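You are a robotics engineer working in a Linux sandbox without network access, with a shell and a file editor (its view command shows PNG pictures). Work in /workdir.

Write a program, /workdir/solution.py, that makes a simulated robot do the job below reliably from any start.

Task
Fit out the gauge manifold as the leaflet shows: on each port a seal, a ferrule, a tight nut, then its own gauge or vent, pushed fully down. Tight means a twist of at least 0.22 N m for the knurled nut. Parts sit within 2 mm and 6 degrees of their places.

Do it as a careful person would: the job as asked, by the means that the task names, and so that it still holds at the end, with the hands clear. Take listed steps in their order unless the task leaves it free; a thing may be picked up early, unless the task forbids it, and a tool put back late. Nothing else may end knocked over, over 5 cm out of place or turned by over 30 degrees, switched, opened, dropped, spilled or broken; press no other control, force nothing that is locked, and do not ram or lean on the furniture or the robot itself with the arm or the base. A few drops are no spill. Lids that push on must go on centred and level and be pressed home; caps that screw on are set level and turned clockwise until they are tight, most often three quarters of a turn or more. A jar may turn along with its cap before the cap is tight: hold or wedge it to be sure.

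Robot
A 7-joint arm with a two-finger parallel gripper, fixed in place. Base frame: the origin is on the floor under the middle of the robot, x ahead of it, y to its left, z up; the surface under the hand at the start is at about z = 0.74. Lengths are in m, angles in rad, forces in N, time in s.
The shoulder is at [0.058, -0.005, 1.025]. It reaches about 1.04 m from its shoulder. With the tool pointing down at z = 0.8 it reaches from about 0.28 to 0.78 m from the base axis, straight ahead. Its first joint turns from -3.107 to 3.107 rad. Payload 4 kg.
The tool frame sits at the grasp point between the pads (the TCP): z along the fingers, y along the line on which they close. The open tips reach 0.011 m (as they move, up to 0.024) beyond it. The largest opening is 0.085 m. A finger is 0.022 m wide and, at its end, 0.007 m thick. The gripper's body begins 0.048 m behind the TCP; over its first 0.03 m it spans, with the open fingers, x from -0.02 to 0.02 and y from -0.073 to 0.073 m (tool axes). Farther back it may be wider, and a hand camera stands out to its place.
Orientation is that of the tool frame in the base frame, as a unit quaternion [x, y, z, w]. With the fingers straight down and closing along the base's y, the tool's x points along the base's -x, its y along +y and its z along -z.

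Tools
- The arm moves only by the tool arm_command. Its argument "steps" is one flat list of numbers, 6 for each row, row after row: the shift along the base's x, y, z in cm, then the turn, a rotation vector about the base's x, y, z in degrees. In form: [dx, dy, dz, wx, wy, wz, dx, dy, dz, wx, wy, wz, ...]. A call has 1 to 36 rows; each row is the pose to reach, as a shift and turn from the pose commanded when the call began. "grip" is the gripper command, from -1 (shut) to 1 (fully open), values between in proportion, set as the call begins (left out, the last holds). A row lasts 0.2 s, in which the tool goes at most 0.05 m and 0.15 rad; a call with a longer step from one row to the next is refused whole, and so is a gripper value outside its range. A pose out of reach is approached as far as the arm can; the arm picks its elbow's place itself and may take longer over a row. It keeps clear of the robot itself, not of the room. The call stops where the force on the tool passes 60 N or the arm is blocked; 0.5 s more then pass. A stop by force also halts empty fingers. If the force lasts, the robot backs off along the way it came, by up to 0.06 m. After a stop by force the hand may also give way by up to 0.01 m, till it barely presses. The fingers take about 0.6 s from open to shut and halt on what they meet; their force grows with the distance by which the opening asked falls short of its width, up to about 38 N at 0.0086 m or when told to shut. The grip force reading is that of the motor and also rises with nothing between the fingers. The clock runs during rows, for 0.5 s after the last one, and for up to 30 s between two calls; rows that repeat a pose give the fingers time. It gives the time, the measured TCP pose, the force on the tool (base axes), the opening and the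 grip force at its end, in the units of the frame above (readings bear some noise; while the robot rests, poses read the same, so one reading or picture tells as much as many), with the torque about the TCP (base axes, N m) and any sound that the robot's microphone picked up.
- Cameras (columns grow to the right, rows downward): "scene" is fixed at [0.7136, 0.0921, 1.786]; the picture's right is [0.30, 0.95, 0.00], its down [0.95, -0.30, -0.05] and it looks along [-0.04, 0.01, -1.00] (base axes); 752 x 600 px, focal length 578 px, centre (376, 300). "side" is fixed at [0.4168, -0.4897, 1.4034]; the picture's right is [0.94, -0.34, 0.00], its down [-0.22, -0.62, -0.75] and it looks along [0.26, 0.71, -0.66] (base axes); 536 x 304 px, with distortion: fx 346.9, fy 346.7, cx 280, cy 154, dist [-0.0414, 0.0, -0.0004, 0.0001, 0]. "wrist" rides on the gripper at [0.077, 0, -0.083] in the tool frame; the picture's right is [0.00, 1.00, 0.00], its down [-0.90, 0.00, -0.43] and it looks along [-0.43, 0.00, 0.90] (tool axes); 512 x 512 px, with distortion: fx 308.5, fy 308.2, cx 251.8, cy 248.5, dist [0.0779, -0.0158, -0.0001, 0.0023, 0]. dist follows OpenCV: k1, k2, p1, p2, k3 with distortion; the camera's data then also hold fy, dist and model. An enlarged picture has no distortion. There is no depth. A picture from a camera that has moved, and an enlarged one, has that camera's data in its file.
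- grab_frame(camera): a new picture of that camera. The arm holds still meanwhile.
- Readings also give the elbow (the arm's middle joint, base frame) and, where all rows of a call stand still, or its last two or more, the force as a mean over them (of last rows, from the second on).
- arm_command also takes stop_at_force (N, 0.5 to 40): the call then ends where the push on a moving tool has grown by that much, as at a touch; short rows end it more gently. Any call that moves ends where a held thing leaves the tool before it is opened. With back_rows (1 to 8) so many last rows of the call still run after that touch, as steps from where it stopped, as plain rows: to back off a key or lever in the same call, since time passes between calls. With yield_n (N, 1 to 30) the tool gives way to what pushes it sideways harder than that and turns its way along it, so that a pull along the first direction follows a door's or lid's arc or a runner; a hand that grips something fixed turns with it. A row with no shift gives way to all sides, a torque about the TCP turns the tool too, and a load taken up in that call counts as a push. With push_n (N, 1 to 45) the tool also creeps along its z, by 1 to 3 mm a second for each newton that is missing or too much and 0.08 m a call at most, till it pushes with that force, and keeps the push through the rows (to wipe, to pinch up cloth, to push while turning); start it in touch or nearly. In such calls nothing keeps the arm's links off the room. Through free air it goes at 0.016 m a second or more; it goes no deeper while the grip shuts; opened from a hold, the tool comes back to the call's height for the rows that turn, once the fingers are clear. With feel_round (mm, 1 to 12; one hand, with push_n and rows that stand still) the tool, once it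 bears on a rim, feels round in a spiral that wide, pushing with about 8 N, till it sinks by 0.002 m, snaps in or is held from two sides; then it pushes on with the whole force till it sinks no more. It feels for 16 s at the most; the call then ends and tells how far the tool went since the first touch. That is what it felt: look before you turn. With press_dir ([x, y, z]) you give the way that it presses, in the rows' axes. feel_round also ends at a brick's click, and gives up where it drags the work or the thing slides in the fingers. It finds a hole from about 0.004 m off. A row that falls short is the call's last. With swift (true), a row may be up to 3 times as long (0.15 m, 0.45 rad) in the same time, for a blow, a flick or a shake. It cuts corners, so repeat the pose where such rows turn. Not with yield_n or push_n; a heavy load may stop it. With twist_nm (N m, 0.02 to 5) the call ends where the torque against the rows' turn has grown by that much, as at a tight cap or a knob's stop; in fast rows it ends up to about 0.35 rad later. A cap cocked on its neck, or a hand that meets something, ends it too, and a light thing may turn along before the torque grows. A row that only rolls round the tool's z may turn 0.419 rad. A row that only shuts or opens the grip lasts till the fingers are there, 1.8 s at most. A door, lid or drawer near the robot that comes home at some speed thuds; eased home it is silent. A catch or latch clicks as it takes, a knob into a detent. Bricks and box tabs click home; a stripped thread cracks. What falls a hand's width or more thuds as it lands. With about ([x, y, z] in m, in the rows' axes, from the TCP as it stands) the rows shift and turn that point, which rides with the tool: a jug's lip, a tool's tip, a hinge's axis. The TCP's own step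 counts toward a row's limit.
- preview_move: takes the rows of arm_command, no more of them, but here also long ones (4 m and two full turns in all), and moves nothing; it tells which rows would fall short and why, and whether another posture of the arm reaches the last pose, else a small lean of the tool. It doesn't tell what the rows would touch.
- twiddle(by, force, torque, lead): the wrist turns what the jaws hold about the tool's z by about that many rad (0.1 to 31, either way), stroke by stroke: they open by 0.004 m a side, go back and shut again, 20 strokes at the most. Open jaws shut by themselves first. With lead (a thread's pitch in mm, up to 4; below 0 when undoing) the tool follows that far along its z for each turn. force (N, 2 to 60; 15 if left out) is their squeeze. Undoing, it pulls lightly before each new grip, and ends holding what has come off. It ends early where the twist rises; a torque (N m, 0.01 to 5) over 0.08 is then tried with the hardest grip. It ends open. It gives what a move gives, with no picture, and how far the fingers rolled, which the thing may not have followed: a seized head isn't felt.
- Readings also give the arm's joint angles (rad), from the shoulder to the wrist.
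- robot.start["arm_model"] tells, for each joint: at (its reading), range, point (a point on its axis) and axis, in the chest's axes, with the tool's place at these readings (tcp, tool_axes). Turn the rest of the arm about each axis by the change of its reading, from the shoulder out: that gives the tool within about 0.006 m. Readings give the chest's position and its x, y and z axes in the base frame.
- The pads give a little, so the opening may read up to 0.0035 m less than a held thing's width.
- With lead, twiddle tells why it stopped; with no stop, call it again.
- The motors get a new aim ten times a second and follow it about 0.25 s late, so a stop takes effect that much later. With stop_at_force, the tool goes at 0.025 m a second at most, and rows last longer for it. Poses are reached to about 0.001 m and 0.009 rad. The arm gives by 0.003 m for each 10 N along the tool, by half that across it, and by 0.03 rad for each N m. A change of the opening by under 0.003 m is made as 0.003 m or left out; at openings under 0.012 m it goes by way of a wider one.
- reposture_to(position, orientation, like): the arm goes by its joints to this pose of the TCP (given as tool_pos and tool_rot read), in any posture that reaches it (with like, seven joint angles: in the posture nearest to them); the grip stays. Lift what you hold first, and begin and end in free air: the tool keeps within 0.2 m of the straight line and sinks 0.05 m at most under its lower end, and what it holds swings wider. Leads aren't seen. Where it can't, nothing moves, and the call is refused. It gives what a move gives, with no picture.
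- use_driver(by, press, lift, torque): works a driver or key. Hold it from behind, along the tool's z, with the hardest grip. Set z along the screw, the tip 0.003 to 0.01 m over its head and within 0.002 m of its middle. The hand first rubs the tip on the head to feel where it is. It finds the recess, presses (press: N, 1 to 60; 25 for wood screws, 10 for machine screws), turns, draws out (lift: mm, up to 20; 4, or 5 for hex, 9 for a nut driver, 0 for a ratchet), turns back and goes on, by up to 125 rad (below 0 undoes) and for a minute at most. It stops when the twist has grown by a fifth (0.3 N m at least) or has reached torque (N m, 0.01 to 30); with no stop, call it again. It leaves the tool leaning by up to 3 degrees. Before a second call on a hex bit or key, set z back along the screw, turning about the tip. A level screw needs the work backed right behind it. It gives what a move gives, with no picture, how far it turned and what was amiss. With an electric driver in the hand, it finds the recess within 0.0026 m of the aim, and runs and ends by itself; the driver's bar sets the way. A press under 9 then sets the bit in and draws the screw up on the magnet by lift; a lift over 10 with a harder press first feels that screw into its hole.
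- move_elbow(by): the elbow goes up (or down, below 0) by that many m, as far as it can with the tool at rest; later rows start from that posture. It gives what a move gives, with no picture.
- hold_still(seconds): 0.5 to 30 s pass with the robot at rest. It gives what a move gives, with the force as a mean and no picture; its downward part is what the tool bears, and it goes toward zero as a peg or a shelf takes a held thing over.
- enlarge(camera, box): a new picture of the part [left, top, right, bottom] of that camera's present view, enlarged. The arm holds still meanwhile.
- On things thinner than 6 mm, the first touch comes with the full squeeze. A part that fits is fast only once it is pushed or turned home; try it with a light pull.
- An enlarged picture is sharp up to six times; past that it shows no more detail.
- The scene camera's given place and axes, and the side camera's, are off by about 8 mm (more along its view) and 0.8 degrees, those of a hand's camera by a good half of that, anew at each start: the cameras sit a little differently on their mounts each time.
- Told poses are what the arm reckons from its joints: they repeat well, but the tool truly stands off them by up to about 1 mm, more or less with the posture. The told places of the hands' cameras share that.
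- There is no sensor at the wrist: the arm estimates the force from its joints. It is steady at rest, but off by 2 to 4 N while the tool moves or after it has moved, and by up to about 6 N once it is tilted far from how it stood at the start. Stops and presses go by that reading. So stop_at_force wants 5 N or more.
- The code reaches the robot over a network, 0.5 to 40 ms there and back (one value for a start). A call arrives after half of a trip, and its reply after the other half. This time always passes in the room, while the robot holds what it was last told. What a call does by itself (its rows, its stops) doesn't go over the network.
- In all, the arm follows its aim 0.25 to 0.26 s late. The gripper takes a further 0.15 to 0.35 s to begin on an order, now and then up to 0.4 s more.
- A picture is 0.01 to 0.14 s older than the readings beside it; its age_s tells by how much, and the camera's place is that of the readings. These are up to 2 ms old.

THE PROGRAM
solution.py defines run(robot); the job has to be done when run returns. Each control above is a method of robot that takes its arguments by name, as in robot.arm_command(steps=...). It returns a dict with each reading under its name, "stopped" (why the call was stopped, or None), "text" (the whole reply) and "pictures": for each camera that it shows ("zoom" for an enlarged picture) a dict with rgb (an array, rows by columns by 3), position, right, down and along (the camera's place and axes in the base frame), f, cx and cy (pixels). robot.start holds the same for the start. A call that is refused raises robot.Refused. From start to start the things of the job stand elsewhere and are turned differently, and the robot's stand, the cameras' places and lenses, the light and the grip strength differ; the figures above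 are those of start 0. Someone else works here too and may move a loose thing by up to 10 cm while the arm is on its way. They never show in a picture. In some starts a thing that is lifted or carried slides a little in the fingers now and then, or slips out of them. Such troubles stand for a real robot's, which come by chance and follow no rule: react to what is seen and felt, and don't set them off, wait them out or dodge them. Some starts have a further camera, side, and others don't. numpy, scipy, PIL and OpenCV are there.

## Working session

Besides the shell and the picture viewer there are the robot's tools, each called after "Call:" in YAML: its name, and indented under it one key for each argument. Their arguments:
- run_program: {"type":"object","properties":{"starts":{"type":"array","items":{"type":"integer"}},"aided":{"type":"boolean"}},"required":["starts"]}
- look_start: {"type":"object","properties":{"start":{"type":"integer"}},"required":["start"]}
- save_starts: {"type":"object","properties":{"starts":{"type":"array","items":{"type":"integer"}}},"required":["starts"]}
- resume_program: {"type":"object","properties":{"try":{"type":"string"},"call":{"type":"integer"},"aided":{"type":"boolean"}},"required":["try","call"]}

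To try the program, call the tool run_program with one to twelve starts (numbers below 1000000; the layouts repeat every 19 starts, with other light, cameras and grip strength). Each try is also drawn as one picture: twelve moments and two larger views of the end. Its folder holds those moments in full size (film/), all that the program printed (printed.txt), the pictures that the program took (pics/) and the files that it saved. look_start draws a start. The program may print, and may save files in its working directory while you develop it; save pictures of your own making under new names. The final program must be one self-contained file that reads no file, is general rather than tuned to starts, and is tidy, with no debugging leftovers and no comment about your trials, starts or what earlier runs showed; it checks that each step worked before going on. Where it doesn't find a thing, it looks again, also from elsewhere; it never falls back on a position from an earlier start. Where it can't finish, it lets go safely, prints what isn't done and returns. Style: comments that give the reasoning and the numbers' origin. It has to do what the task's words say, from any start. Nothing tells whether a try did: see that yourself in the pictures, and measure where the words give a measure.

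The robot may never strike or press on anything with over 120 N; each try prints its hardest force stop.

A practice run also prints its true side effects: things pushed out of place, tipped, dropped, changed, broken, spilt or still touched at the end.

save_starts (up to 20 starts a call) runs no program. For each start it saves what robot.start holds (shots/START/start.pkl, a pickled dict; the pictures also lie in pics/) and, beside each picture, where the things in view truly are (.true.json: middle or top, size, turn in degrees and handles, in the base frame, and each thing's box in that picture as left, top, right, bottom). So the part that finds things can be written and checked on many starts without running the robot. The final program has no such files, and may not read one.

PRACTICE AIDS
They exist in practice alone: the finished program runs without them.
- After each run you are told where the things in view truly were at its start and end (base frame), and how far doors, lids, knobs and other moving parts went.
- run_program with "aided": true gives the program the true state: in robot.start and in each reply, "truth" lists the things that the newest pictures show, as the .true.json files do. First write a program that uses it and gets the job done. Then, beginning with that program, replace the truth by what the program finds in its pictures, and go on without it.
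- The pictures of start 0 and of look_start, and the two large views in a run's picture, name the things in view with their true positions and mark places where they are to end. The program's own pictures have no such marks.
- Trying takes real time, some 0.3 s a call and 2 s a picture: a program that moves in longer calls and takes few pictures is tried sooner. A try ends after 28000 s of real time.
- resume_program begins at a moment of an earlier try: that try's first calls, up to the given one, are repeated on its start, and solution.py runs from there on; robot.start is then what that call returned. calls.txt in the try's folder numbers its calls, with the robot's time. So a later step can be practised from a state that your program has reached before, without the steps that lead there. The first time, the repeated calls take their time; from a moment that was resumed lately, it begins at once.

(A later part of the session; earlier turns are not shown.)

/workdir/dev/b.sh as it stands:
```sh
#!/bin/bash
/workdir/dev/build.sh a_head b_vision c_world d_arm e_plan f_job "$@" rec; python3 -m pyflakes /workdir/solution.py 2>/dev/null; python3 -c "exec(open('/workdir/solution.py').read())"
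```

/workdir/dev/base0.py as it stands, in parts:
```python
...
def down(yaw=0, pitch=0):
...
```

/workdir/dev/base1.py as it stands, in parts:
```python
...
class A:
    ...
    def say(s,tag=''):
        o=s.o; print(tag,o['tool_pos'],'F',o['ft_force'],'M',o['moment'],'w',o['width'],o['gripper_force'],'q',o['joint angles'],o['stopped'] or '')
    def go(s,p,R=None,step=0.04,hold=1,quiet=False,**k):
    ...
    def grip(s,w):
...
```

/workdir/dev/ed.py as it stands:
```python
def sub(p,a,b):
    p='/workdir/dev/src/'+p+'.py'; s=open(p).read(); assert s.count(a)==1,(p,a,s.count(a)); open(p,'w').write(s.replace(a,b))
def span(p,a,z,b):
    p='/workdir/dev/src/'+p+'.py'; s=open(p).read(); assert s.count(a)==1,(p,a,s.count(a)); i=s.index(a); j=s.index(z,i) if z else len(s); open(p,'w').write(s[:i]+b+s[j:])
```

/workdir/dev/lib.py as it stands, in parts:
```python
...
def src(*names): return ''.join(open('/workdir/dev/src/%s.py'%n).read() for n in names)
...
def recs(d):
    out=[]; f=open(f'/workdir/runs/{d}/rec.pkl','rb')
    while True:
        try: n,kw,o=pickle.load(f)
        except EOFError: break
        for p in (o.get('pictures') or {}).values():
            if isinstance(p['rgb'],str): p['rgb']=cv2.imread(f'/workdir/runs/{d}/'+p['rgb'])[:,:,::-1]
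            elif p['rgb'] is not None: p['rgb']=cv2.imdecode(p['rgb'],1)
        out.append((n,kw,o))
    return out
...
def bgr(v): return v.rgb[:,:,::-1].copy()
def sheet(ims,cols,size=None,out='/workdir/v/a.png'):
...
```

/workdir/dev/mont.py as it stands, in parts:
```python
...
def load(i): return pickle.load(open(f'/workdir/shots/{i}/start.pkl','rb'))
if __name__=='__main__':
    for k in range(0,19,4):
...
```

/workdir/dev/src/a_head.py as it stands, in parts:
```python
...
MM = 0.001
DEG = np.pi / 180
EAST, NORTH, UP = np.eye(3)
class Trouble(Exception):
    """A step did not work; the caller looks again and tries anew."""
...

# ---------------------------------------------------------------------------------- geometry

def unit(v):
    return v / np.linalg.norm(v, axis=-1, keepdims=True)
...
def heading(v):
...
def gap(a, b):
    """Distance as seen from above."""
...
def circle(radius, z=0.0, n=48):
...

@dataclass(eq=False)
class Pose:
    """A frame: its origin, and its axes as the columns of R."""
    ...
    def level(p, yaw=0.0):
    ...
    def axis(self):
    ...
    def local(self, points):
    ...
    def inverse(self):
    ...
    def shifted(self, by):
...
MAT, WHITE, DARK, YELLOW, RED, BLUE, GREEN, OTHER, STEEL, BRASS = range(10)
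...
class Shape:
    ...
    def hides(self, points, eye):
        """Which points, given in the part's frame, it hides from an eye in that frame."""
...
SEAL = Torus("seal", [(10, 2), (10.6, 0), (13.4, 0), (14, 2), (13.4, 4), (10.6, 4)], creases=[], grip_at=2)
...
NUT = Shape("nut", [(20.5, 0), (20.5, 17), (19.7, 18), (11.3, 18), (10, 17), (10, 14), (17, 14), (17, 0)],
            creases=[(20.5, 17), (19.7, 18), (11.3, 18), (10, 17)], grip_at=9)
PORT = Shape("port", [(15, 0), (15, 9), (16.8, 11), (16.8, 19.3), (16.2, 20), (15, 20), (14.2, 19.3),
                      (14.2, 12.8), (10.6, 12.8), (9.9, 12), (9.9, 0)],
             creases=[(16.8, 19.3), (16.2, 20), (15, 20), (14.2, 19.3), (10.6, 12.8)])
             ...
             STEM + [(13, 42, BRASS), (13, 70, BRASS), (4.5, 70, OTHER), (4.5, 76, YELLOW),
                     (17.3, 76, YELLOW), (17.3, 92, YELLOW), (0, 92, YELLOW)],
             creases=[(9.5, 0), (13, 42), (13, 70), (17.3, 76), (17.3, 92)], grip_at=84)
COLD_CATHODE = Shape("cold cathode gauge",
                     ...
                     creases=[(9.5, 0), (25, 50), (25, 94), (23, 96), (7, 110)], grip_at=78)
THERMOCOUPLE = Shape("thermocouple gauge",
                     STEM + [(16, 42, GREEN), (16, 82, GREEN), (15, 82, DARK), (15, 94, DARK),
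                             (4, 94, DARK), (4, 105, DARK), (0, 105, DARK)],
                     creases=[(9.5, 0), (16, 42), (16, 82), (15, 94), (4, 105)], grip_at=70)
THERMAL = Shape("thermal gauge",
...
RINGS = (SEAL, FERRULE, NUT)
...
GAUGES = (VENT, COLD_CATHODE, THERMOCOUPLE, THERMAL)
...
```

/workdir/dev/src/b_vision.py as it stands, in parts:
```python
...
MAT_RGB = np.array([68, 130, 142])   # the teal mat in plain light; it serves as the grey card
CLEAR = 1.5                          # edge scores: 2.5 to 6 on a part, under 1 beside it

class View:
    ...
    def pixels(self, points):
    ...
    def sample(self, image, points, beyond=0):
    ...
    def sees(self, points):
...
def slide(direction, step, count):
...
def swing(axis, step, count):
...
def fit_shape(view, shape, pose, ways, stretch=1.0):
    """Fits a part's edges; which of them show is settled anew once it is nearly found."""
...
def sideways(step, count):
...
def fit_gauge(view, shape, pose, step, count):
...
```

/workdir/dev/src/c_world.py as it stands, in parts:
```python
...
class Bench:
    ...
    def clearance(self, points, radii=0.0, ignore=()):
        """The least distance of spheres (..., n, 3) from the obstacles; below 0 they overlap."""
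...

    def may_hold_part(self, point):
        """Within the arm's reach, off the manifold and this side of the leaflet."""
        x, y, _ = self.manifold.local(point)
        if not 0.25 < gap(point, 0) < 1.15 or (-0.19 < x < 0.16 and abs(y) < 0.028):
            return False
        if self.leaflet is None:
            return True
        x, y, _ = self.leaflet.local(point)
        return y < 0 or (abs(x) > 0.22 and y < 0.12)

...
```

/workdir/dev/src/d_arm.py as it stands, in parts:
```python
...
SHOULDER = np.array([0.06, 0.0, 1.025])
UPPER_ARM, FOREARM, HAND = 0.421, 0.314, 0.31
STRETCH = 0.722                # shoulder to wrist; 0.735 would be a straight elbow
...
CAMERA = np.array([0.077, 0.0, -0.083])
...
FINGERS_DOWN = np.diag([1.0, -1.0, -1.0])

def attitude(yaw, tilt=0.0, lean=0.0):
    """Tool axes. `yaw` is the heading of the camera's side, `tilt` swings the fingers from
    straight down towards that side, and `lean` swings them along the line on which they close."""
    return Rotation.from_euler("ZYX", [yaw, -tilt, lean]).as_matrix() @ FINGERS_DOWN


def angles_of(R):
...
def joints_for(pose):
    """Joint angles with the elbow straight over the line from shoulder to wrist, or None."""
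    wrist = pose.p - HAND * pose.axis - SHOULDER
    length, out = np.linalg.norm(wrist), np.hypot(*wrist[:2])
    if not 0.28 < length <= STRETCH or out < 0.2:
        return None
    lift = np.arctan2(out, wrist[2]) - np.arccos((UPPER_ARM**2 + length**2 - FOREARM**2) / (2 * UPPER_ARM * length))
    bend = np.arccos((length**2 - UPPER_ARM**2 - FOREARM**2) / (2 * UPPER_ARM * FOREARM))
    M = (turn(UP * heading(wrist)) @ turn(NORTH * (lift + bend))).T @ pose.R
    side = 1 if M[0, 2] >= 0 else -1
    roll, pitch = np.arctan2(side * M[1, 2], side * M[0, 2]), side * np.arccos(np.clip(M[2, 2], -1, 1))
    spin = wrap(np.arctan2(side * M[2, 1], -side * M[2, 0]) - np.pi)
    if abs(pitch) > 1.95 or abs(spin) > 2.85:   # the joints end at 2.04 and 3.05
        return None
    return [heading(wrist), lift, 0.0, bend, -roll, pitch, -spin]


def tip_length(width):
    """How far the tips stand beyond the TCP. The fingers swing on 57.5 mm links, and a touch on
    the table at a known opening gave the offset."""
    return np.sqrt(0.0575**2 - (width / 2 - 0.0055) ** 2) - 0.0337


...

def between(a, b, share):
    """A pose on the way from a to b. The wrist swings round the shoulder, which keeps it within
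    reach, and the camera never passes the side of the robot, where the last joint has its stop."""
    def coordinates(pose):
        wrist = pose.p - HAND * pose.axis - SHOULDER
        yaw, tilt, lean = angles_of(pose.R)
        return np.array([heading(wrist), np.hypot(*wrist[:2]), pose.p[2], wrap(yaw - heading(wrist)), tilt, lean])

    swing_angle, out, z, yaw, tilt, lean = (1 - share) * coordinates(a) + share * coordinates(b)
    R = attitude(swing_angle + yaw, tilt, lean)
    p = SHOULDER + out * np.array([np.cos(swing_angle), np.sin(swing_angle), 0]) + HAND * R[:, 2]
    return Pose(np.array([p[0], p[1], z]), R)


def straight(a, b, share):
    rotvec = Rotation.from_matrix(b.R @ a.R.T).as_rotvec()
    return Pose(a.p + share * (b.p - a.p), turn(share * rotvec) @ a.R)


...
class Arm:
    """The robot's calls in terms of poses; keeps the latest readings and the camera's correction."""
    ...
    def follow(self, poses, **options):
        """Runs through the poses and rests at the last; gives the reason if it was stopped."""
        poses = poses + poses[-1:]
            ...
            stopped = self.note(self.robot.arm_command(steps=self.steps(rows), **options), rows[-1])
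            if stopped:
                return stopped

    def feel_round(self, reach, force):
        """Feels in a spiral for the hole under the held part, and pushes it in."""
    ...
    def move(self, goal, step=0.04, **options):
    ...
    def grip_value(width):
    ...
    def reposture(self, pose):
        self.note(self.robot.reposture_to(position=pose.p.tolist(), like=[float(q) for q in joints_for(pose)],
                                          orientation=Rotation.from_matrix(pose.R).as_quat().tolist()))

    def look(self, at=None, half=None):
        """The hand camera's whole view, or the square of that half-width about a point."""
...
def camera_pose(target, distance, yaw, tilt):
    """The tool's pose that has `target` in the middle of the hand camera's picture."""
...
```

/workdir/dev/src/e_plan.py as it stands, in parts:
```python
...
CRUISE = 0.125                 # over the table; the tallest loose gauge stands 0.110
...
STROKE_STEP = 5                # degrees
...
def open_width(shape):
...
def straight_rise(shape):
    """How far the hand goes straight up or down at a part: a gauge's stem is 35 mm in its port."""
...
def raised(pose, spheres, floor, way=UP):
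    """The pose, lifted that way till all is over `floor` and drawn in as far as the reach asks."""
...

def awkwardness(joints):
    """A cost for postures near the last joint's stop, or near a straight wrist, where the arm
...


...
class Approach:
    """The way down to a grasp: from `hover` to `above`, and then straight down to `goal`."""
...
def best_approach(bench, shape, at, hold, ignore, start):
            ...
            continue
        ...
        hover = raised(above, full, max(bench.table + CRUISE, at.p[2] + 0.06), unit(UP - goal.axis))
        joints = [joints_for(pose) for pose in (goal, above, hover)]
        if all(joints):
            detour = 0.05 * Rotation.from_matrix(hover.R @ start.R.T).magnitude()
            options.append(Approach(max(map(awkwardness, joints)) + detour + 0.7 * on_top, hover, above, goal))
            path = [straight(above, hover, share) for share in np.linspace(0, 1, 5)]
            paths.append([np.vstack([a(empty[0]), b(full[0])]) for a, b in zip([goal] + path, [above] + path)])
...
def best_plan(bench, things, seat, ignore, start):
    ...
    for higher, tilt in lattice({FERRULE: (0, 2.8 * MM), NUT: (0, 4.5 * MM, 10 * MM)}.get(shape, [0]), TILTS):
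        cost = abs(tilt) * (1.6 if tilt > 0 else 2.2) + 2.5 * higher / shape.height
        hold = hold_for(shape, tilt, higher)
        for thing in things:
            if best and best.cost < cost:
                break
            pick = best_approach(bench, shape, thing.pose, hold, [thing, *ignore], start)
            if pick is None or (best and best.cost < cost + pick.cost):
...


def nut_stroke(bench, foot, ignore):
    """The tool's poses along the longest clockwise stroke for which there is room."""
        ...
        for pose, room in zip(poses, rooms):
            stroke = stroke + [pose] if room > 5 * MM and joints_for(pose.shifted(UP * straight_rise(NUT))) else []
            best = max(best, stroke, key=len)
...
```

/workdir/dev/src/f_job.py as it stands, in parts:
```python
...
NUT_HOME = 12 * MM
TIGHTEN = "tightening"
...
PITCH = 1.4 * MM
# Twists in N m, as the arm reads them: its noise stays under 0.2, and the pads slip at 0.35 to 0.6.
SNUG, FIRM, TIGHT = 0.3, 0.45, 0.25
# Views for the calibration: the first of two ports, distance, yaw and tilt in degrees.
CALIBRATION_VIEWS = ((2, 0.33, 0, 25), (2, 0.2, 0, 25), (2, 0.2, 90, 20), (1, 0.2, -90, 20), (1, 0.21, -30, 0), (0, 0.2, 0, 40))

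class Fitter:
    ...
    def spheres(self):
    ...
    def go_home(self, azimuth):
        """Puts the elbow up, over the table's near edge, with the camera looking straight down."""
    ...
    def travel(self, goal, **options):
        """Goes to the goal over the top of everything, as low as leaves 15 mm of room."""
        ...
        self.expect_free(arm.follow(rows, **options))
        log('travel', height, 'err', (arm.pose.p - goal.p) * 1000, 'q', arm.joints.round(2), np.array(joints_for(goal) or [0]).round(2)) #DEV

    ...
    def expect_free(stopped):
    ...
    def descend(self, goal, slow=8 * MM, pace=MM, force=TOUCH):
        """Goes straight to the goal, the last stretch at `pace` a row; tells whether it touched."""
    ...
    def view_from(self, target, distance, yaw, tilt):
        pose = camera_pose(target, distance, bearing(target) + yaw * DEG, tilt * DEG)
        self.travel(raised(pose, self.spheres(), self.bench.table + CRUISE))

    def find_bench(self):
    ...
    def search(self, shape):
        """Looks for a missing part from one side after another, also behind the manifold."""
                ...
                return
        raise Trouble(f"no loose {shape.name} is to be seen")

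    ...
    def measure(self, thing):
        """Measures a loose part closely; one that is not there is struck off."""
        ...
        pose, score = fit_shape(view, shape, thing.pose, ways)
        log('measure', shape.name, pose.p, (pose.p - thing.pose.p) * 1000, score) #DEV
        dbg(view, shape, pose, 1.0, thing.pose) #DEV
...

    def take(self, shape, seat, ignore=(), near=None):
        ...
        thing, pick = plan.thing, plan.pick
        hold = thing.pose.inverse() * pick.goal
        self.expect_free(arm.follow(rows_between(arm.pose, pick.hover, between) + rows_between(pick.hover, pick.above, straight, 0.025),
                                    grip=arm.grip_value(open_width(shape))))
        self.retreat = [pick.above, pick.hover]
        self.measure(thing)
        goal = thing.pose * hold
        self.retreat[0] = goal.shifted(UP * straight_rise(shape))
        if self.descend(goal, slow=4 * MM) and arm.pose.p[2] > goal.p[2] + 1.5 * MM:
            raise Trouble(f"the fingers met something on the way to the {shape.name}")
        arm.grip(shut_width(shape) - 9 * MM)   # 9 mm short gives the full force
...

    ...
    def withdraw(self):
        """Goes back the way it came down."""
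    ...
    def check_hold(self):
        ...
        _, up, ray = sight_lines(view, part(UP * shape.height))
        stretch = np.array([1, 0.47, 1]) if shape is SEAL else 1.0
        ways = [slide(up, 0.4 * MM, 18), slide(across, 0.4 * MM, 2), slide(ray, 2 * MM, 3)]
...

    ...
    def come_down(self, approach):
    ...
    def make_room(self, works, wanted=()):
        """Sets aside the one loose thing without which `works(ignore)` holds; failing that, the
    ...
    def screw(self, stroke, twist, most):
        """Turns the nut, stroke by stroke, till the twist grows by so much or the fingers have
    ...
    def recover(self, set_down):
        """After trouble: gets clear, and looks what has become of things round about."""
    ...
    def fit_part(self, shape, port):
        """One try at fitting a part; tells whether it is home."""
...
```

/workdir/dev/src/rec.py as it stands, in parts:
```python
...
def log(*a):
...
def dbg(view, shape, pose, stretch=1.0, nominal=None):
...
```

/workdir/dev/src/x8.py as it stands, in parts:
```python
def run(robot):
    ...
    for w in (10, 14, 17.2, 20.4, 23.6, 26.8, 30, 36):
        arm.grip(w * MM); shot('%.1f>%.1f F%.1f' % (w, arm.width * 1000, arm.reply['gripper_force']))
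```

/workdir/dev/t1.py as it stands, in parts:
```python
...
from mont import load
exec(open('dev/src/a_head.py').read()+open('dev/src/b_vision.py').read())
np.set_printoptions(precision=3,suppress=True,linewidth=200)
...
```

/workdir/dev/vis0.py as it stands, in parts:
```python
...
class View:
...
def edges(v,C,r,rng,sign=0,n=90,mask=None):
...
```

```bash
cd /workdir; python3 - <<'E'
import pickle,json
s=pickle.load(open('/workdir/shots/2/start.pkl','rb'))
m=s['arm_model']
print(str(m)[:1300])
E
cp -r dev/src dev/src_029; (time python3 dev/t5.py $(seq 0 18)) 2>&1 | cut -c1-200
```

```text
{'at': [0.2988, 0.50859, 0.78016, 1.39958, -0.3557, 1.37776, -2.65465], 'range': [[-3.05433, 3.05433], [-2.19911, 2.19911], [-3.05433, 3.05433], [0.03491, 2.53073], [-3.05433, 3.05433], [-2.04204, 2.04204], [-3.05433, 3.05433]], 'point': [[0.06, 0.0, -0.1284], [0.0616, -0.0051, 0.0], [0.1613, 0.0189, 0.1838], [0.2616, 0.0546, 0.3653], [0.445, -0.0354, 0.3231], [0.537, -0.0837, 0.3027], [0.537, -0.0837, 0.1353]], 'axis': [[0.0, 0.0, 1.0], [-0.2945, 0.9557, 0.0], [-0.4653, -0.1434, -0.8735], [0.3779, 0.8602, -0.3425], [-0.868, 0.4579, 0.1922], [0.4664, 0.8846, -0.0008], [0.0008, 0.0005, 1.0]], 'slides': [False, False, False, False, False, False, False], 'tcp': [0.5369, -0.0837, -0.0068], 'tool_axes': [[-1.0, -0.0017, 0.0008], [-0.0017, 1.0, -0.0005], [-0.0008, -0.0005, -1.0]]}
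0 0/13/22 0/13/22 0/13/22 0/13/21 | 0/39/22 0/32/22 0/9/22 0/5/20 | 0/24/21 0/17/21 0/59/21 10/36/13 | 30/42/45 50/43/15 0/15/13 0/32/25 4s
1 0/13/22 0/13/22 0/13/22 0/11/22 | 0/16/22 -10/24/22 10/34/22 0/4/22 | 0/24/21 0/12/21 0/35/21 -10/52/21 | 0/110/45 10/13/14 40/80/12 0/44/15 4s
lying 2 vent fitting 0.8442595552695998
2 0/13/22 0/13/22 0/13/22 0/13/22 | 0/19/22 0/33/22 0/16/22 0/10/22 | 0/32/21 0/16/21 0/12/21 0/63/21 | NONE 65/19/44 0/18/13 40/57/13 3s
3 0/13/22 0/13/22 0/13/22 0/5/22 | 0/19/22 0/11/22 0/45/22 0/7/22 | 0/39/21 0/62/21 0/27/21 0/7/21 | 0/35/45 0/47/12 0/43/16 20/44/16 4s
4 0/13/22 0/13/22 0/13/22 0/13/22 | 0/16/22 0/10/22 0/10/22 -10/21/22 | 0/21/21 0/15/21 0/14/21 -10/39/21 | 0/48/45 0/15/13 0/88/13 0/71/25 4s
5 0/13/22 0/13/22 0/13/22 0/12/22 | 0/12/22 30/13/22 40/6/22 0/1/22 | 0/24/21 0/70/21 0/42/21 0^/3/21 | 0/35/45 0/74/17 10/27/14 0/59/25 7s
6 0/13/22 0/13/22 0/13/22 0/13/22 | 0/20/22 0/15/22 10/18/22 0/9/22 | 0/14/21 0/58/21 0/10/21 0/12/21 | 0/20/45 50/43/13 0/113/13 0/40/25 3s
7 0/13/22 0/13/22 0/13/22 0/13/12 | 0/29/22 0/14/22 0/27/22 0/57/12 | 0/19/21 0/68/21 0/43/21 0/51/6 | 40/57/45 10/13/18 50/81/21 10/16/12 4s
8 0/13/22 0/13/22 0/13/22 0/13/22 | 0/23/22 0/10/22 10/16/22 20/15/22 | 0/20/21 0/14/21 0/11/21 -10/88/21 | 0/17/45 0/85/20 0/29/16 0/97/28 3s
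9 0/13/22 0/13/22 0/13/22 0/13/22 | 0/10/22 10/13/22 0/9/22 10/12/22 | 0/18/21 0/20/21 0/23/21 0/97/21 | 0/49/45 40/50/13 0/122/12 10/13/19 3s
10 0/13/22 0/13/22 0/13/22 0/13/22 | 0/12/22 0/19/22 0/45/22 50/8/21 | 0/21/21 0/26/21 0/59/21 20/76/21 | 30/50/45 0/65/13 0/143/13 10/37/15 3s
11 0/13/22 0/13/22 0/13/22 0/13/22 | 0/22/22 0/25/22 0/7/22 0/11/22 | 0/22/21 0/58/21 0/12/21 10/11/21 | 20/37/45 0/68/17 0/32/12 0/27/25 4s
lying 12 thermal gauge 0.8338837272949144
lying 12 cold cathode gauge 0.8265098555591937
lying 12 vent fitting 0.7962487686394895
12 0/13/22 0/13/22 0/13/22 0/13/22 | 0/33/22 0/13/22 10/21/22 0/4/22 | 0/17/21 0/13/21 0/33/21 -10/98/21 | NONE NONE 0/24/41 65/9/20 4s
13 0/13/22 0/13/22 0/13/22 0/13/22 | 0/19/22 0/15/22 10/16/22 0/9/22 | 0/12/21 0/56/21 20/21/21 10/5/21 | 0/41/45 30/17/14 0/54/13 0/19/20 4s
14 0/13/22 0/13/22 0/13/22 0/13/22 | 0/24/22 0/64/22 0/11/22 30/7/22 | 0/24/21 0/29/21 0/14/21 0/62/20 | 0/26/45 10/23/12 0/56/13 0/80/25 3s
15 0/13/22 0/13/22 0/13/22 0/9/22 | 0/26/22 0/20/22 0/12/22 10/6/22 | 0/34/21 0/74/21 0/114/21 0/7/21 | 0/99/45 10/31/12 0/53/13 20/43/13 3s
16 0/13/22 0/13/22 0/13/22 10/10/20 | 0/11/22 0/11/22 0/30/22 0/10/22 | 0/15/21 0/31/21 0/38/21 0/87/21 | 30/53/45 0/31/23 0/39/13 0/85/25 3s
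17 0/13/22 0/13/22 0/13/22 0/13/22 | 0/14/22 0/16/22 0/30/22 0/7/22 | 0/12/21 0/24/21 10/93/21 -10/57/21 | 0/78/45 0/77/13 0/22/12 0/61/25 4s
18 0/13/22 0/13/22 0/7/7 0/13/22 | 0/64/22 0/18/22 0/16/5 30/15/22 | 0/41/21 0/38/21 NONE 0/12/21 | 0/5/45 0/60/13 30/50/14 40/53/20 11s

real	1m20.957s
user	1m20.904s
sys	0m0.167s
```

```bash
cd /workdir; cat > dev/t9.py <<'E'
import sys; sys.path.insert(0,'dev')
from lib import *
exec(src('a_head','b_vision'))
P=lambda p: p and Pose(np.array(p[0]),np.array(p[1]))
def fits(run):
    f=open(f'runs/{run}/fits.pkl','rb'); out=[]
    while True:
        try: out.append(pickle.load(f))
        except EOFError: return out
N={s.name:s for s in RINGS+GAUGES+(PORT,)}
if __name__=='__main__':
    R=recs('029_start1'); ims=[]
    for n,name,pose,nom,cam,unseen,gain in fits('029_start1'):
        if name in ('thermocouple gauge','vent fitting') and n in (444,449,484,489):
            v=View(R[n][2]['pictures']['zoom']); v.camera=P(cam)
            im=(255*(bgr(v)/255.)**0.6).astype(np.uint8); im=cv2.resize(im,None,fx=1.5,fy=1.5,interpolation=cv2.INTER_CUBIC)
            s=N[name]; q=P(nom) if n in (449,489) else P(pose)
            for u in v.pixels(q(s.edges(q.local(v.camera.p))[0])): cv2.circle(im,(int(round(u[0]*1.5+.25)),int(round(u[1]*1.5+.25))),1,(0,0,255),-1)
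            ims.append(im[:,im.shape[1]//4:-im.shape[1]//4]); print(n,name,im.shape)
    sheet(ims,len(ims))
E
grep -E "measure (vent|thermoc)" runs/029_start1/log.txt; python3 dev/t9.py
```

```text
[444] measure vent fitting [0.4032 0.4151 0.7408] [-0.6094 -0.3594  0.    ] 1.86
[484] measure thermocouple gauge [0.7667 0.5672 0.7408] [ 0.5781 -0.2656  0.    ] 2.869
444 vent fitting (768, 768, 3)
449 vent fitting (768, 768, 3)
484 thermocouple gauge (768, 768, 3)
489 thermocouple gauge (768, 768, 3)
```

View /workdir/v/a.png

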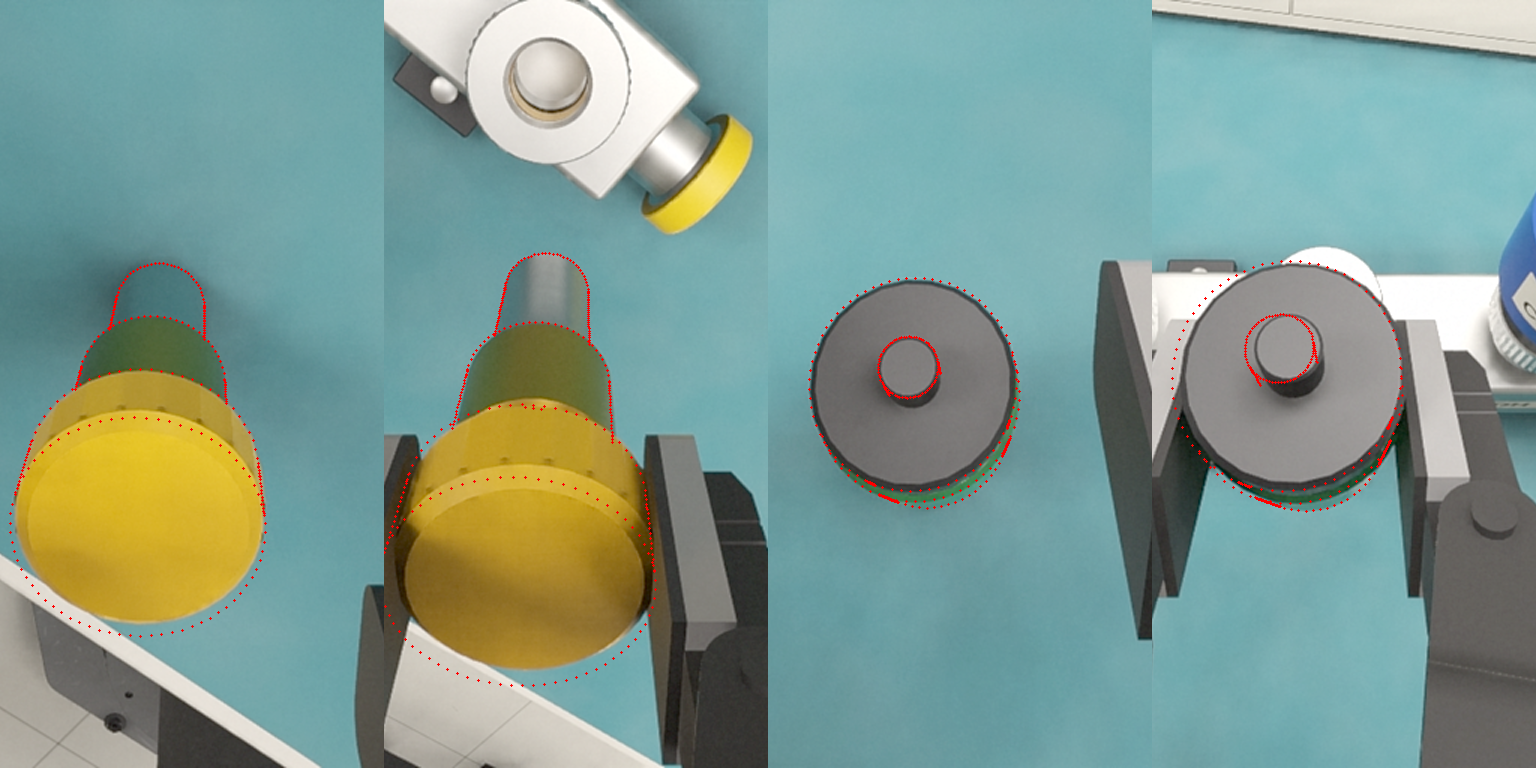

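```bash
cd /workdir; cat > dev/t10.py <<'E'
import sys; sys.path.insert(0,'dev')
from t9 import *
import re
def views_of(name):
    out=[]
    for run in sorted(glob.glob('runs/029_*')+glob.glob('runs/026_*')):
        run=run[5:]
        if not os.path.exists(f'runs/{run}/fits.pkl'): continue
        L=open(f'runs/{run}/log.txt').read()
        for n,nm,pose,nom,cam,unseen,gain in fits(run):
            if nm!=name: continue
            kind=re.search(r'\[%d\] (measure|hold|inspect)'%n,L)
            if not kind: continue
            kind=kind.group(1); im=cv2.imread(f'runs/{run}/d{n:04d}.jpg')
            un=cv2.imdecode(unseen,0)
            i=im.astype(int); red=((i[...,2]-np.maximum(i[...,1],i[...,0])>70)&(i[...,1]<110)).astype(np.uint8)
            s=N[name]; q=P(pose); c=P(cam)
            # recover the crop from the recorded overlay: same rule as Arm.look
            out.append((run,n,kind,im,un,q,P(nom),c,red))
    return out
for g in GAUGES: print(g.name,[(r[9:],n,k[0]) for r,n,k,*_ in views_of(g.name)][:3],len(views_of(g.name)))
E
python3 dev/t10.py
```

```text
vent fitting [('1', 444, 'm'), ('1', 449, 'h'), ('1', 458, 'i')] 26
cold cathode gauge [('1', 465, 'm'), ('1', 470, 'h'), ('1', 477, 'i')] 24
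thermocouple gauge [('1', 484, 'm'), ('1', 489, 'h'), ('1', 496, 'i')] 27
thermal gauge [('1', 425, 'm'), ('1', 430, 'h'), ('1', 437, 'i')] 15
```

```bash
cd /workdir; cat > dev/t10.py <<'E'
import sys; sys.path.insert(0,'dev')
from t9 import *
import re
def views_of(runs):
    out={g.name:[] for g in GAUGES}
    for run in runs:
        R=recs(run); L=open(f'runs/{run}/log.txt').read()
        for n,nm,pose,nom,cam,unseen,gain in fits(run):
            kind=re.search(r'\[%d\] (measure|hold|inspect)'%n,L)
            if nm not in out or not kind: continue
            kind=kind.group(1); v=View(R[n][2]['pictures']['zoom'],gain=gain); v.camera=P(cam); v.unseen=cv2.imdecode(unseen,0)
            q=P(pose) if kind=='measure' else P(nom)
            if q.axis[2]>0.99 and (kind!='inspect' or abs(P(pose).p[2]-q.p[2])<0.006): out[nm].append([v,q,kind])
    return out
def crease_score(V,s,r,z):
    tot=0;cnt=0
    for v,q,kind in V:
        pts=circle(r*MM,z*MM,72); ways=unit(np.cross(UP,pts)); eye=q.local(v.camera.p)
        ok=~s.hides(pts+unit(pts*[1,1,0])*0.0007+UP*0.0007,eye)&v.sees(q(pts))
        if ok.sum()<10: continue
        pts,ways=q(pts[ok]),ways[ok]@q.R.T
        tx,ty=unit(v.pixels(pts+ways*MM)-v.pixels(pts)).T; sl=v.sample(v.slopes,pts)
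        tot+=(np.abs(sl[:,0]*ty*ty-2*sl[:,1]*tx*ty+sl[:,2]*tx*tx)**.25-np.abs(sl[:,0]*tx*tx+2*sl[:,1]*tx*ty+sl[:,2]*ty*ty)**.25).sum(); cnt+=ok.sum()
    return tot/max(cnt,1)
if __name__=='__main__':
  A=views_of(sys.argv[1:]); ims=[]
  for g in GAUGES:
    V=A[g.name]
    for x in V:
        x[1],sc=fit_shape(x[0],g,x[1],sideways(0.4*MM,5)); print(g.name,x[2],'%.2f'%sc,end='; ')
    print()
    rs=np.arange(2,27,0.2); zs=np.arange(g.height/MM+4,g.height/MM-34,-0.4)
    S=np.array([[crease_score(V,g,r,z) for r in rs] for z in zs]); pk=[]
    im=cv2.resize(np.clip(S*55,0,255).astype(np.uint8),None,fx=3,fy=6,interpolation=cv2.INTER_NEAREST); im=cv2.cvtColor(im,cv2.COLOR_GRAY2BGR)
    cv2.polylines(im,[np.array([((r/MM-2)/0.2*3+1,(zs[0]-z/MM)/0.4*6+3) for r,z in g.outline]).astype(np.int32)],False,(0,0,255)); ims.append(im)
    for _ in range(8):
        i,j=np.unravel_index(S.argmax(),S.shape); pk.append((round(rs[j],1),round(zs[i],1),round(float(S[i,j]),1))); S[max(0,i-4):i+5,max(0,j-4):j+5]=0
    print('  ',[tuple(map(float,p)) for p in pk])
  sheet(ims,4)
E
python3 dev/t10.py 029_start1
```

```text
vent fitting measure 1.86; vent fitting hold 2.28; vent fitting inspect 3.00; 
   [(11.8, 65.2, 3.8), (13.2, 67.6, 3.6), (17.0, 88.8, 3.6), (14.2, 69.2, 3.5), (15.2, 71.2, 3.4), (17.4, 76.8, 3.4), (16.0, 73.2, 3.2), (17.4, 86.0, 3.0)]
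cold cathode gauge measure 2.85; cold cathode gauge hold 2.43; cold cathode gauge inspect 3.96; 
   [(5.8, 108.0, 4.1), (6.8, 109.6, 4.0), (25.0, 94.0, 3.5), (6.8, 107.6, 2.9), (6.6, 111.6, 2.9), (24.0, 91.2, 2.8), (23.0, 96.4, 2.5), (25.2, 92.0, 2.5)]
thermocouple gauge measure 2.87; thermocouple gauge hold 2.89; thermocouple gauge inspect 3.40; 
   [(3.0, 101.8, 4.8), (15.0, 93.0, 4.2), (16.0, 80.6, 4.1), (16.0, 78.6, 4.0), (16.0, 83.4, 4.0), (16.2, 76.6, 3.9), (14.2, 95.8, 3.8), (16.2, 74.6, 3.8)]
thermal gauge measure 2.47; thermal gauge hold 2.72; thermal gauge inspect 4.33; 
   [(20.0, 97.2, 4.0), (6.0, 107.6, 3.1), (20.2, 94.4, 2.9), (4.8, 98.4, 2.9), (17.0, 100.0, 2.6), (5.8, 100.0, 2.6), (18.8, 94.8, 2.6), (20.4, 92.4, 2.5)]
```

View /workdir/v/a.png

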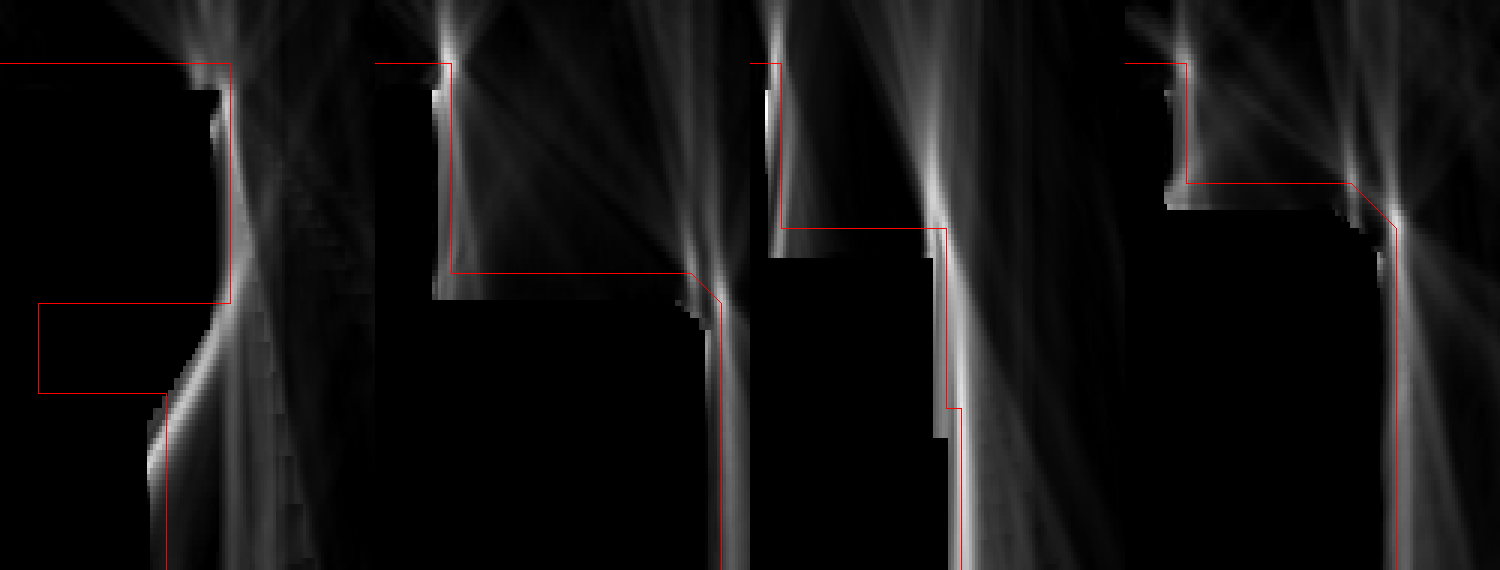

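```bash
cd /workdir; python3 - <<'E'
import sys; sys.path.insert(0,'dev')
from ed import *
sub('a_head','''                     (17.3, 76, YELLOW), (17.3, 92, YELLOW), (0, 92, YELLOW)],
             creases=[(9.5, 0), (13, 42), (13, 70), (17.3, 76), (17.3, 92)], grip_at=84)''',
'''                     (17.2, 76, YELLOW), (17.2, 90, YELLOW), (15, 92, YELLOW), (0, 92, YELLOW)],
             creases=[(9.5, 0), (13, 42), (13, 70), (17.2, 76), (17, 90), (15, 92)], grip_at=83)''')
sub('a_head','''(15, 82, DARK), (15, 94, DARK),
                             (4, 94, DARK), (4, 105, DARK), (0, 105, DARK)],
                     creases=[(9.5, 0), (16, 42), (16, 82), (15, 94), (4, 105)], grip_at=70)''',
'''(15, 82, DARK), (15, 93, DARK),
                             (14.2, 94, DARK), (3.8, 94, DARK), (3.8, 105, DARK), (0, 105, DARK)],
                     creases=[(9.5, 0), (16, 42), (16, 82), (15, 93), (14.2, 94), (3.8, 105)], grip_at=70)''')
sub('a_head','''

# ---------------------------------------------------------------------------------- geometry''','''

class Lost(Trouble):
    """A part is nowhere to be seen."""


# ---------------------------------------------------------------------------------- geometry''')
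sub('b_vision','''CLEAR = 1.5                          # edge scores: 2.5 to 6 on a part, under 1 beside it''',
'''CLEAR = 1.0                          # edge scores: 1.3 to 6 on a part, up to 0.6 beside it''')
sub('c_world','''    def may_hold_part(self''','''    def in_sight(self, thing, eye):
        """Whether most of the part's top shows from there."""
        rim = thing.pose(circle(thing.shape.radius, thing.shape.height, 12))
        lines = rim[:, None] + (eye - rim)[:, None] * np.linspace(0.03, 1, 40)[:, None]
        return np.mean(self.clearance(lines, ignore=[thing]) > 0) > 0.8

    def may_hold_part(self''')
span('d_arm','def attitude(','def tip_length','''def attitude(yaw, tilt=0.0):
    """Tool axes. `yaw` is the heading of the camera's side, and `tilt` swings the fingers from
    straight down towards that side."""
    return Rotation.from_euler("ZY", [yaw, -tilt]).as_matrix() @ FINGERS_DOWN


def bearing(point):
    return heading(point - SHOULDER)


def wrist_of(pose):
    """The middle of the wrist, from the shoulder."""
    return pose.p - HAND * pose.axis - SHOULDER


def posture(pose):
    """Joint angles with the elbow straight over the line from shoulder to wrist. Rows never flip
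    the wrist, so it is always taken as bent the same way."""
    wrist = wrist_of(pose)
    length = np.clip(np.linalg.norm(wrist), 0.2, STRETCH)
    lift = np.arctan2(gap(wrist, 0), wrist[2]) - np.arccos((UPPER_ARM**2 + length**2 - FOREARM**2) / (2 * UPPER_ARM * length))
    bend = np.arccos((length**2 - UPPER_ARM**2 - FOREARM**2) / (2 * UPPER_ARM * FOREARM))
    M = Rotation.from_euler("ZY", [heading(wrist), lift + bend]).as_matrix().T @ pose.R
    return np.array([heading(wrist), lift, 0, bend, -heading(M[:, 2]), np.arccos(np.clip(M[2, 2], -1, 1)), heading(M[2])])


def strain(pose):
    """A cost for a pose's posture; infinite out of reach, near a joint's stop (3.05 for those that
    roll, 2.04 for the wrist's bend) or near a straight wrist, where the elbow swings about."""
    wrist = wrist_of(pose)
    if not 0.29 < np.linalg.norm(wrist) <= STRETCH or gap(wrist, 0) < 0.2:
        return np.inf
    roll, bend, spin = np.abs(posture(pose)[4:])
    if roll > 2.3 or spin > 2.6 or not 0.3 < bend < 1.9:
        return np.inf
    return 0.04 * roll**2 + 0.07 * spin**2 + 3 * max(0, 0.6 - bend)


''')
span('d_arm','def between(','def straight(','''def between(a, b, share):
    """A pose on the way from a to b. The wrist swings round the shoulder, which keeps it within
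    reach, and its joints turn evenly, which keeps them off their stops."""
    ends = [np.array([gap(wrist_of(pose), 0), pose.p[2], *posture(pose)]) for pose in (a, b)]
    out, z, swing_angle, lift, _, bend, roll, pitch, spin = (1 - share) * ends[0] + share * ends[1]
    R = (Rotation.from_euler("ZY", [swing_angle, lift + bend])
         * Rotation.from_euler("ZYZ", [-roll, pitch, np.pi - spin])).as_matrix()
    p = SHOULDER + out * np.array([np.cos(swing_angle), np.sin(swing_angle), 0]) + HAND * R[:, 2]
    return Pose(np.array([p[0], p[1], z]), R)


''')
sub('d_arm','''            if stopped:
                return stopped

''','''            if stopped or np.linalg.norm(rows[-1].p - self.pose.p) > 8 * MM:
                log('STOP', (self.pose.p - rows[-1].p) * 1000, len(rows), self.joints.round(2), posture(self.pose).round(2), self.reply['ft_force'], (stopped or self.reply['text'])[:70]) if 'stop_at_force' not in options else 0 #DEV
                return stopped or "the arm fell short"

''')
sub('d_arm','like=[float(q) for q in joints_for(pose)]','like=posture(pose).tolist()')
sub('e_plan','''    wrist = pose.p - HAND * pose.axis - SHOULDER
    excess''','''    wrist = wrist_of(pose)
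    excess''')
span('e_plan','def awkwardness','@dataclass\nclass Approach','')
sub('e_plan','''        joints = [joints_for(pose) for pose in (goal, above, hover)]
        if all(joints):
            detour = 0.05 * Rotation.from_matrix(hover.R @ start.R.T).magnitude()
            options.append(Approach(max(map(awkwardness, joints)) + detour + 0.7 * on_top, hover, above, goal))
''','''        cost = max(strain(pose) for pose in (goal, above, hover))
        if cost < np.inf:
            slant, detour = np.arccos(min(1, -goal.axis[2])), Rotation.from_matrix(hover.R @ start.R.T).magnitude()
            options.append(Approach(cost + 0.6 * slant + 0.4 * slant**2 + 0.05 * detour + 0.7 * on_top, hover, above, goal))
''')
sub('e_plan','''        cost = abs(tilt) * (1.6 if tilt > 0 else 2.2) + 2.5 * higher / shape.height
''','''        cost = 0.6 * max(0, -tilt) + 2.5 * higher / shape.height   # tilted back, the camera sees less
''')
sub('e_plan','''            if best and best.cost < cost:
                break
''','''            if best and best.cost < cost + 0.6 * abs(tilt) * (1 + thing.upright):   # it can't win
                continue
''')
sub('e_plan','joints_for(pose.shifted(UP * straight_rise(NUT)))','strain(pose.shifted(UP * straight_rise(NUT))) < np.inf')

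sub('f_job','''# Twists in N m, as the arm reads them: its noise stays under 0.2, and the pads slip at 0.35 to 0.6.
SNUG, FIRM, TIGHT = 0.3, 0.45, 0.25
''','')
sub('f_job','(0, 0.2, 0, 40))','(0, 0.2, 45, 40))')
sub('f_job',"np.array(joints_for(goal) or [0]).round(2)","posture(goal).round(2)")
sub('f_job','''        pose = camera_pose(target, distance, bearing(target) + yaw * DEG, tilt * DEG)
        self.travel(raised(pose, self.spheres(), self.bench.table + CRUISE))
''','''        """Aims the camera at the target, with less tilt where the wrist would be too straight."""
        poses = [raised(camera_pose(target, distance, bearing(target) + yaw * DEG, (tilt - less) * DEG),
                        self.spheres(), self.bench.table + CRUISE) for less in range(0, 31, 5)]
        self.travel(next((pose for pose in poses if strain(pose) < 0.7), poses[0]))
''')
sub('f_job','raise Trouble(f"no loose {shape.name} is to be seen")','raise Lost(f"no loose {shape.name} is to be seen")')
sub('f_job','''        log('measure', shape.name, pose.p, (pose.p - thing.pose.p) * 1000, score) #DEV''','''        log('measure', shape.name, pose.p, (pose.p - thing.pose.p) * 1000, score, fit_gauge(view, shape, pose, MM, 1)[1] if shape in GAUGES else '') #DEV''')
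sub('f_job','''        hold = thing.pose.inverse() * pick.goal
''','''        hold = thing.pose.inverse() * pick.goal
        # A ring behind the manifold is measured from straight above, before the hand goes down.
        hidden = shape in RINGS and not self.bench.in_sight(thing, pick.above(CAMERA))
        if hidden:
            log('hidden') #DEV
            self.view_from(thing.middle, 0.19, 0, 20)
            self.measure(thing)
            self.travel(pick.hover)
''')
sub('f_job','''        self.measure(thing)
        goal =''','''        if not hidden:
            self.measure(thing)
        goal =''')
span('f_job','''        stretch = np.array([1, 0.47, 1])''','''        log('hold\'''','''        if shape is SEAL:   # it can't have slid far down without falling out
            stretch, ways = np.array([1, 0.47, 1]), [slide(ahead, 0.4 * MM, 12), slide(across, 0.4 * MM, 3)]
        else:
            stretch, ways = 1.0, [slide(up, 0.4 * MM, 18), slide(across, 0.4 * MM, 3), slide(ray, 2 * MM, 3)]
        pose, score = fit_shape(view, shape, part, ways, stretch)
        # Seen along its axis, a part looks much the same when it is pitched; that takes clear proof.
        pitched, better = fit_shape(view, shape, part, ways + [swing(across, 2.5 * DEG, 5)], stretch)
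''')
sub('f_job',"angles_of(arm.pose.R)[1] / DEG","np.arcsin(arm.pose.R[2, 0]) / DEG")
sub('f_job','''        self.arm.grip(open_width(self.held))
        self.held = None''','''        """The squeeze is eased off first, so that a seal slides down between the pads, level."""
        self.arm.grip(self.arm.width + MM)
        self.arm.grip(open_width(self.held))
        self.held = None''')
span('f_job','    def screw(','    # ---- the whole','''    def screw(self, stroke, angle):
        """Rolls the fingers round the nut by at least so many degrees, stroke by stroke."""
        arm = self.arm
        every = 4 if stroke[0].axis[2] < -0.999 else 1   # a row that only rolls may turn 24 degrees
        forth = [pose.shifted(-UP * PITCH * i * STROKE_STEP / 360) for i, pose in enumerate(stroke)]
        for _ in range(0, angle, (len(stroke) - 1) * STROKE_STEP):
            arm.grip(0)
            self.expect_free(arm.follow(forth[::every] + forth[-1:]))
            log('stroke', (len(stroke) - 1) * STROKE_STEP, 'M', arm.reply["moment"][2], 'w', arm.width, arm.reply['gripper_force'], np.array(arm.reply['ft_force'])) #DEV
            arm.grip(open_width(NUT))
            self.expect_free(arm.follow(stroke[::-every] + stroke[:1]))

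    def nut_height(self, home):
        """How far the nut stands over its place; the camera sees it at a slant between the fingers."""
        view = self.arm.look(home(UP * NUT.height), 0.034)
        pose, score = fit_shape(view, NUT, home, [slide(UP, 0.5 * MM, 16), slide(self.arm.pose.R[:, 1], 0.4 * MM, 3)])
        log('nut height', (pose.p - home.p) * 1000, score, [(t['centre'][2], t['yaw']) for t in REC.last.get('truth') or [] if 'nut' in t['name'] and gap(np.array(t['centre']), home.p) < 0.01]) #DEV
        dbg(view, NUT, pose, 1.0, home) #DEV
        if score < CLEAR:
            raise Trouble("the nut is not on its port")
        return pose.p[2] - home.p[2]

    def tighten(self, port):
        """The nut runs down by 5.5 mm in four to five turns. The twist that the arm reads is too
        noisy to stop by, but under the hardest grip the pads slip only at 0.3 to 0.6 N m. So the
        nut is tight when it is down and 400 degrees, worth 1.6 mm, have hardly sunk it further."""
        arm, bench = self.arm, self.bench
        home = Pose.level(bench.ports[port] + UP * NUT_HOME)
        stroke = nut_stroke(bench, home.p, [port])
        if stroke is None:
            return self.make_room(lambda ignore: nut_stroke(bench, home.p, [port, *ignore]))
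        above = stroke[0].shifted(UP * straight_rise(NUT))
        hover = raised(above, self.spheres(), bench.table + CRUISE + 0.01)
        self.travel(hover, grip=arm.grip_value(open_width(NUT)))
        self.come_down(Approach(0, hover, above, stroke[0]))
        self.expect_free(self.descend(stroke[0], slow=0, force=12))
        height = self.nut_height(home)
        for angle in (1200, 400, 400, 400, 400, 400):
            self.screw(stroke, angle)
            before, height = height, self.nut_height(home)
            if before - height < 0.6 * MM:
                break
        self.withdraw()
        log('tight', before - height < 0.6 * MM and height < 2 * MM) #DEV
        return before - height < 0.6 * MM and height < 2 * MM

''')
sub('f_job','''        if self.retreat:
            self.withdraw()
        if self.held and set_down:''','''        if self.retreat:
            with suppress(Trouble):
                self.withdraw()
        if np.abs(arm.joints - posture(arm.pose)).max() > 1.3:   # the arm has wound itself up
            log('unwind', arm.joints.round(2), posture(arm.pose).round(2)) #DEV
            arm.move(raised(arm.pose, self.spheres(), self.bench.table + 0.25))
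            self.go_home(bearing(self.bench.manifold.p))
        if self.held and set_down:''')
span('f_job','''        for tries in range(4 if step is TIGHTEN else 8):''','    def next_gauge','''        searches = 0
        for tries in range(4 if step is TIGHTEN else 8):
            try:
                if (step, port) in self.done or (self.tighten(port) if step is TIGHTEN else self.fit_part(step, port)):
                    return self.done.add((step, port))
            except (Trouble, self.robot.Refused) as trouble:
                log('TROUBLE', trouble) #DEV
                # A part that twice fails to go in is set down, to be taken afresh.
                with suppress(Trouble, self.robot.Refused):
                    self.recover(set_down=tries % 2 or isinstance(trouble, NoRoom))
                searches += isinstance(trouble, Lost)
                if searches == 2:
                    return

''')
E
grep -n "joints_for\|angles_of" dev/src/[a-f]_*.py; dev/b.sh; python3 - <<'E'
import sys; sys.path.insert(0,'/workdir/dev')
from lib import *
exec(src('a_head','b_vision','c_world','d_arm','e_plan'))
for yaw,t in ((0.3,0.2),(1.2,0.5),(-1.5,0.9),(0.2,1.1)):
    p=Pose(np.array([0.6,0.2,0.85]),attitude(yaw,t)); q=between(p,p,0.5); print(posture(p),np.abs(q.R-p.R).max(),np.abs(q.p-p.p).max(),strain(p))
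E
python3 dev/t5.py 0 1 2 5 6 7 9 10 12 16 18
```

```text
[ 0.361  0.692  0.     1.551  0.019  0.7   -0.074] 2.7755575615628914e-16 1.1102230246251565e-16 0.00040264383766574216
[ 0.126  0.7    0.     1.67  -0.755  0.663  1.656] 2.7755575615628914e-16 1.1102230246251565e-16 0.21465128540245304
[ 0.702  1.227  0.     0.75   0.698  1.751 -2.288] 2.7755575615628914e-16 1.1102230246251565e-16 0.3859642301993906
[0.494 0.845 0.    2.325 2.851 1.127 3.132] 2.636779683484747e-16 2.7755575615628914e-17 inf
0 0/13/22 0/13/22 0/13/22 0/13/21 | 0/32/22 0/38/22 0/9/22 0/5/20 | 0/24/21 0/17/21 0/59/21 10/36/13 | 30/42/45 50/43/34 0/15/13 0/32/25 4s
1 0/13/22 0/13/22 0/13/22 0/11/22 | 0/16/22 -10/24/22 10/34/22 0/2/22 | 0/24/21 0/12/21 -10/36/20 -10/79/20 | 0/109/45 10/13/14 40/77/14 0/44/17 5s
lying 2 vent fitting 0.8280059246855369
2 0/13/22 0/13/22 0/13/22 0/13/22 | 0/19/22 0/33/22 0/16/22 0/9/22 | 0/12/21 0/13/21 0/33/21 0/63/21 | NONE 65/19/45 0/19/13 40/62/13 4s
5 0/13/22 0/13/22 0/13/22 0/12/22 | 0/12/22 30/13/22 0/1/22 40/6/22 | 0/24/21 0/70/21 0/42/21 0^/3/21 | 0/35/45 0/74/17 10/27/14 0/59/25 8s
6 0/13/22 0/13/22 0/13/22 0/13/22 | 0/20/22 0/15/22 10/18/22 0/9/22 | 0/14/21 0/58/21 0/10/21 0/12/21 | 0/19/45 50/43/34 0/113/13 0/40/25 4s
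7 0/13/22 0/13/22 0/13/22 0/13/12 | 0/29/22 0/14/22 0/27/22 0/47/12 | 0/13/21 0/76/21 0/43/21 0/51/6 | 40/57/45 10/13/14 50/81/30 10/16/12 5s
9 0/13/22 0/13/22 0/13/22 0/13/22 | 0/10/22 10/13/22 10/10/22 0/9/22 | 0/17/21 0/20/21 0/23/21 0/97/21 | 0/49/45 40/50/13 0/122/12 10/13/15 4s
10 0/13/22 0/13/22 0/13/22 0/13/22 | 0/12/22 0/19/22 0/45/22 50/8/18 | 0/21/21 0/26/21 0/59/21 20/76/21 | 30/50/45 0/65/13 0/143/13 10/37/15 3s
lying 12 thermal gauge 0.8338837272949144
lying 12 cold cathode gauge 0.8265098555591937
lying 12 vent fitting 0.7841928331924961
12 0/13/22 0/13/22 0/13/22 0/13/22 | 0/13/22 0/37/22 10/21/22 0/4/22 | 0/17/21 0/13/21 0/33/21 -10/98/21 | NONE NONE 0/24/41 72/11/35 4s
16 0/13/22 0/13/22 0/13/22 10/10/20 | 0/11/22 0/11/22 0/10/22 0/37/22 | 0/15/21 0/31/21 0/35/21 0/87/21 | 30/53/45 0/31/23 0/39/13 0/85/25 4s
18 0/13/22 0/13/22 0/7/7 0/13/22 | 0/64/22 0/18/22 0/16/5 30/15/22 | 0/40/21 0/21/20 NONE 0/48/21 | 0/5/45 0/60/14 30/50/14 40/53/20 11s
```

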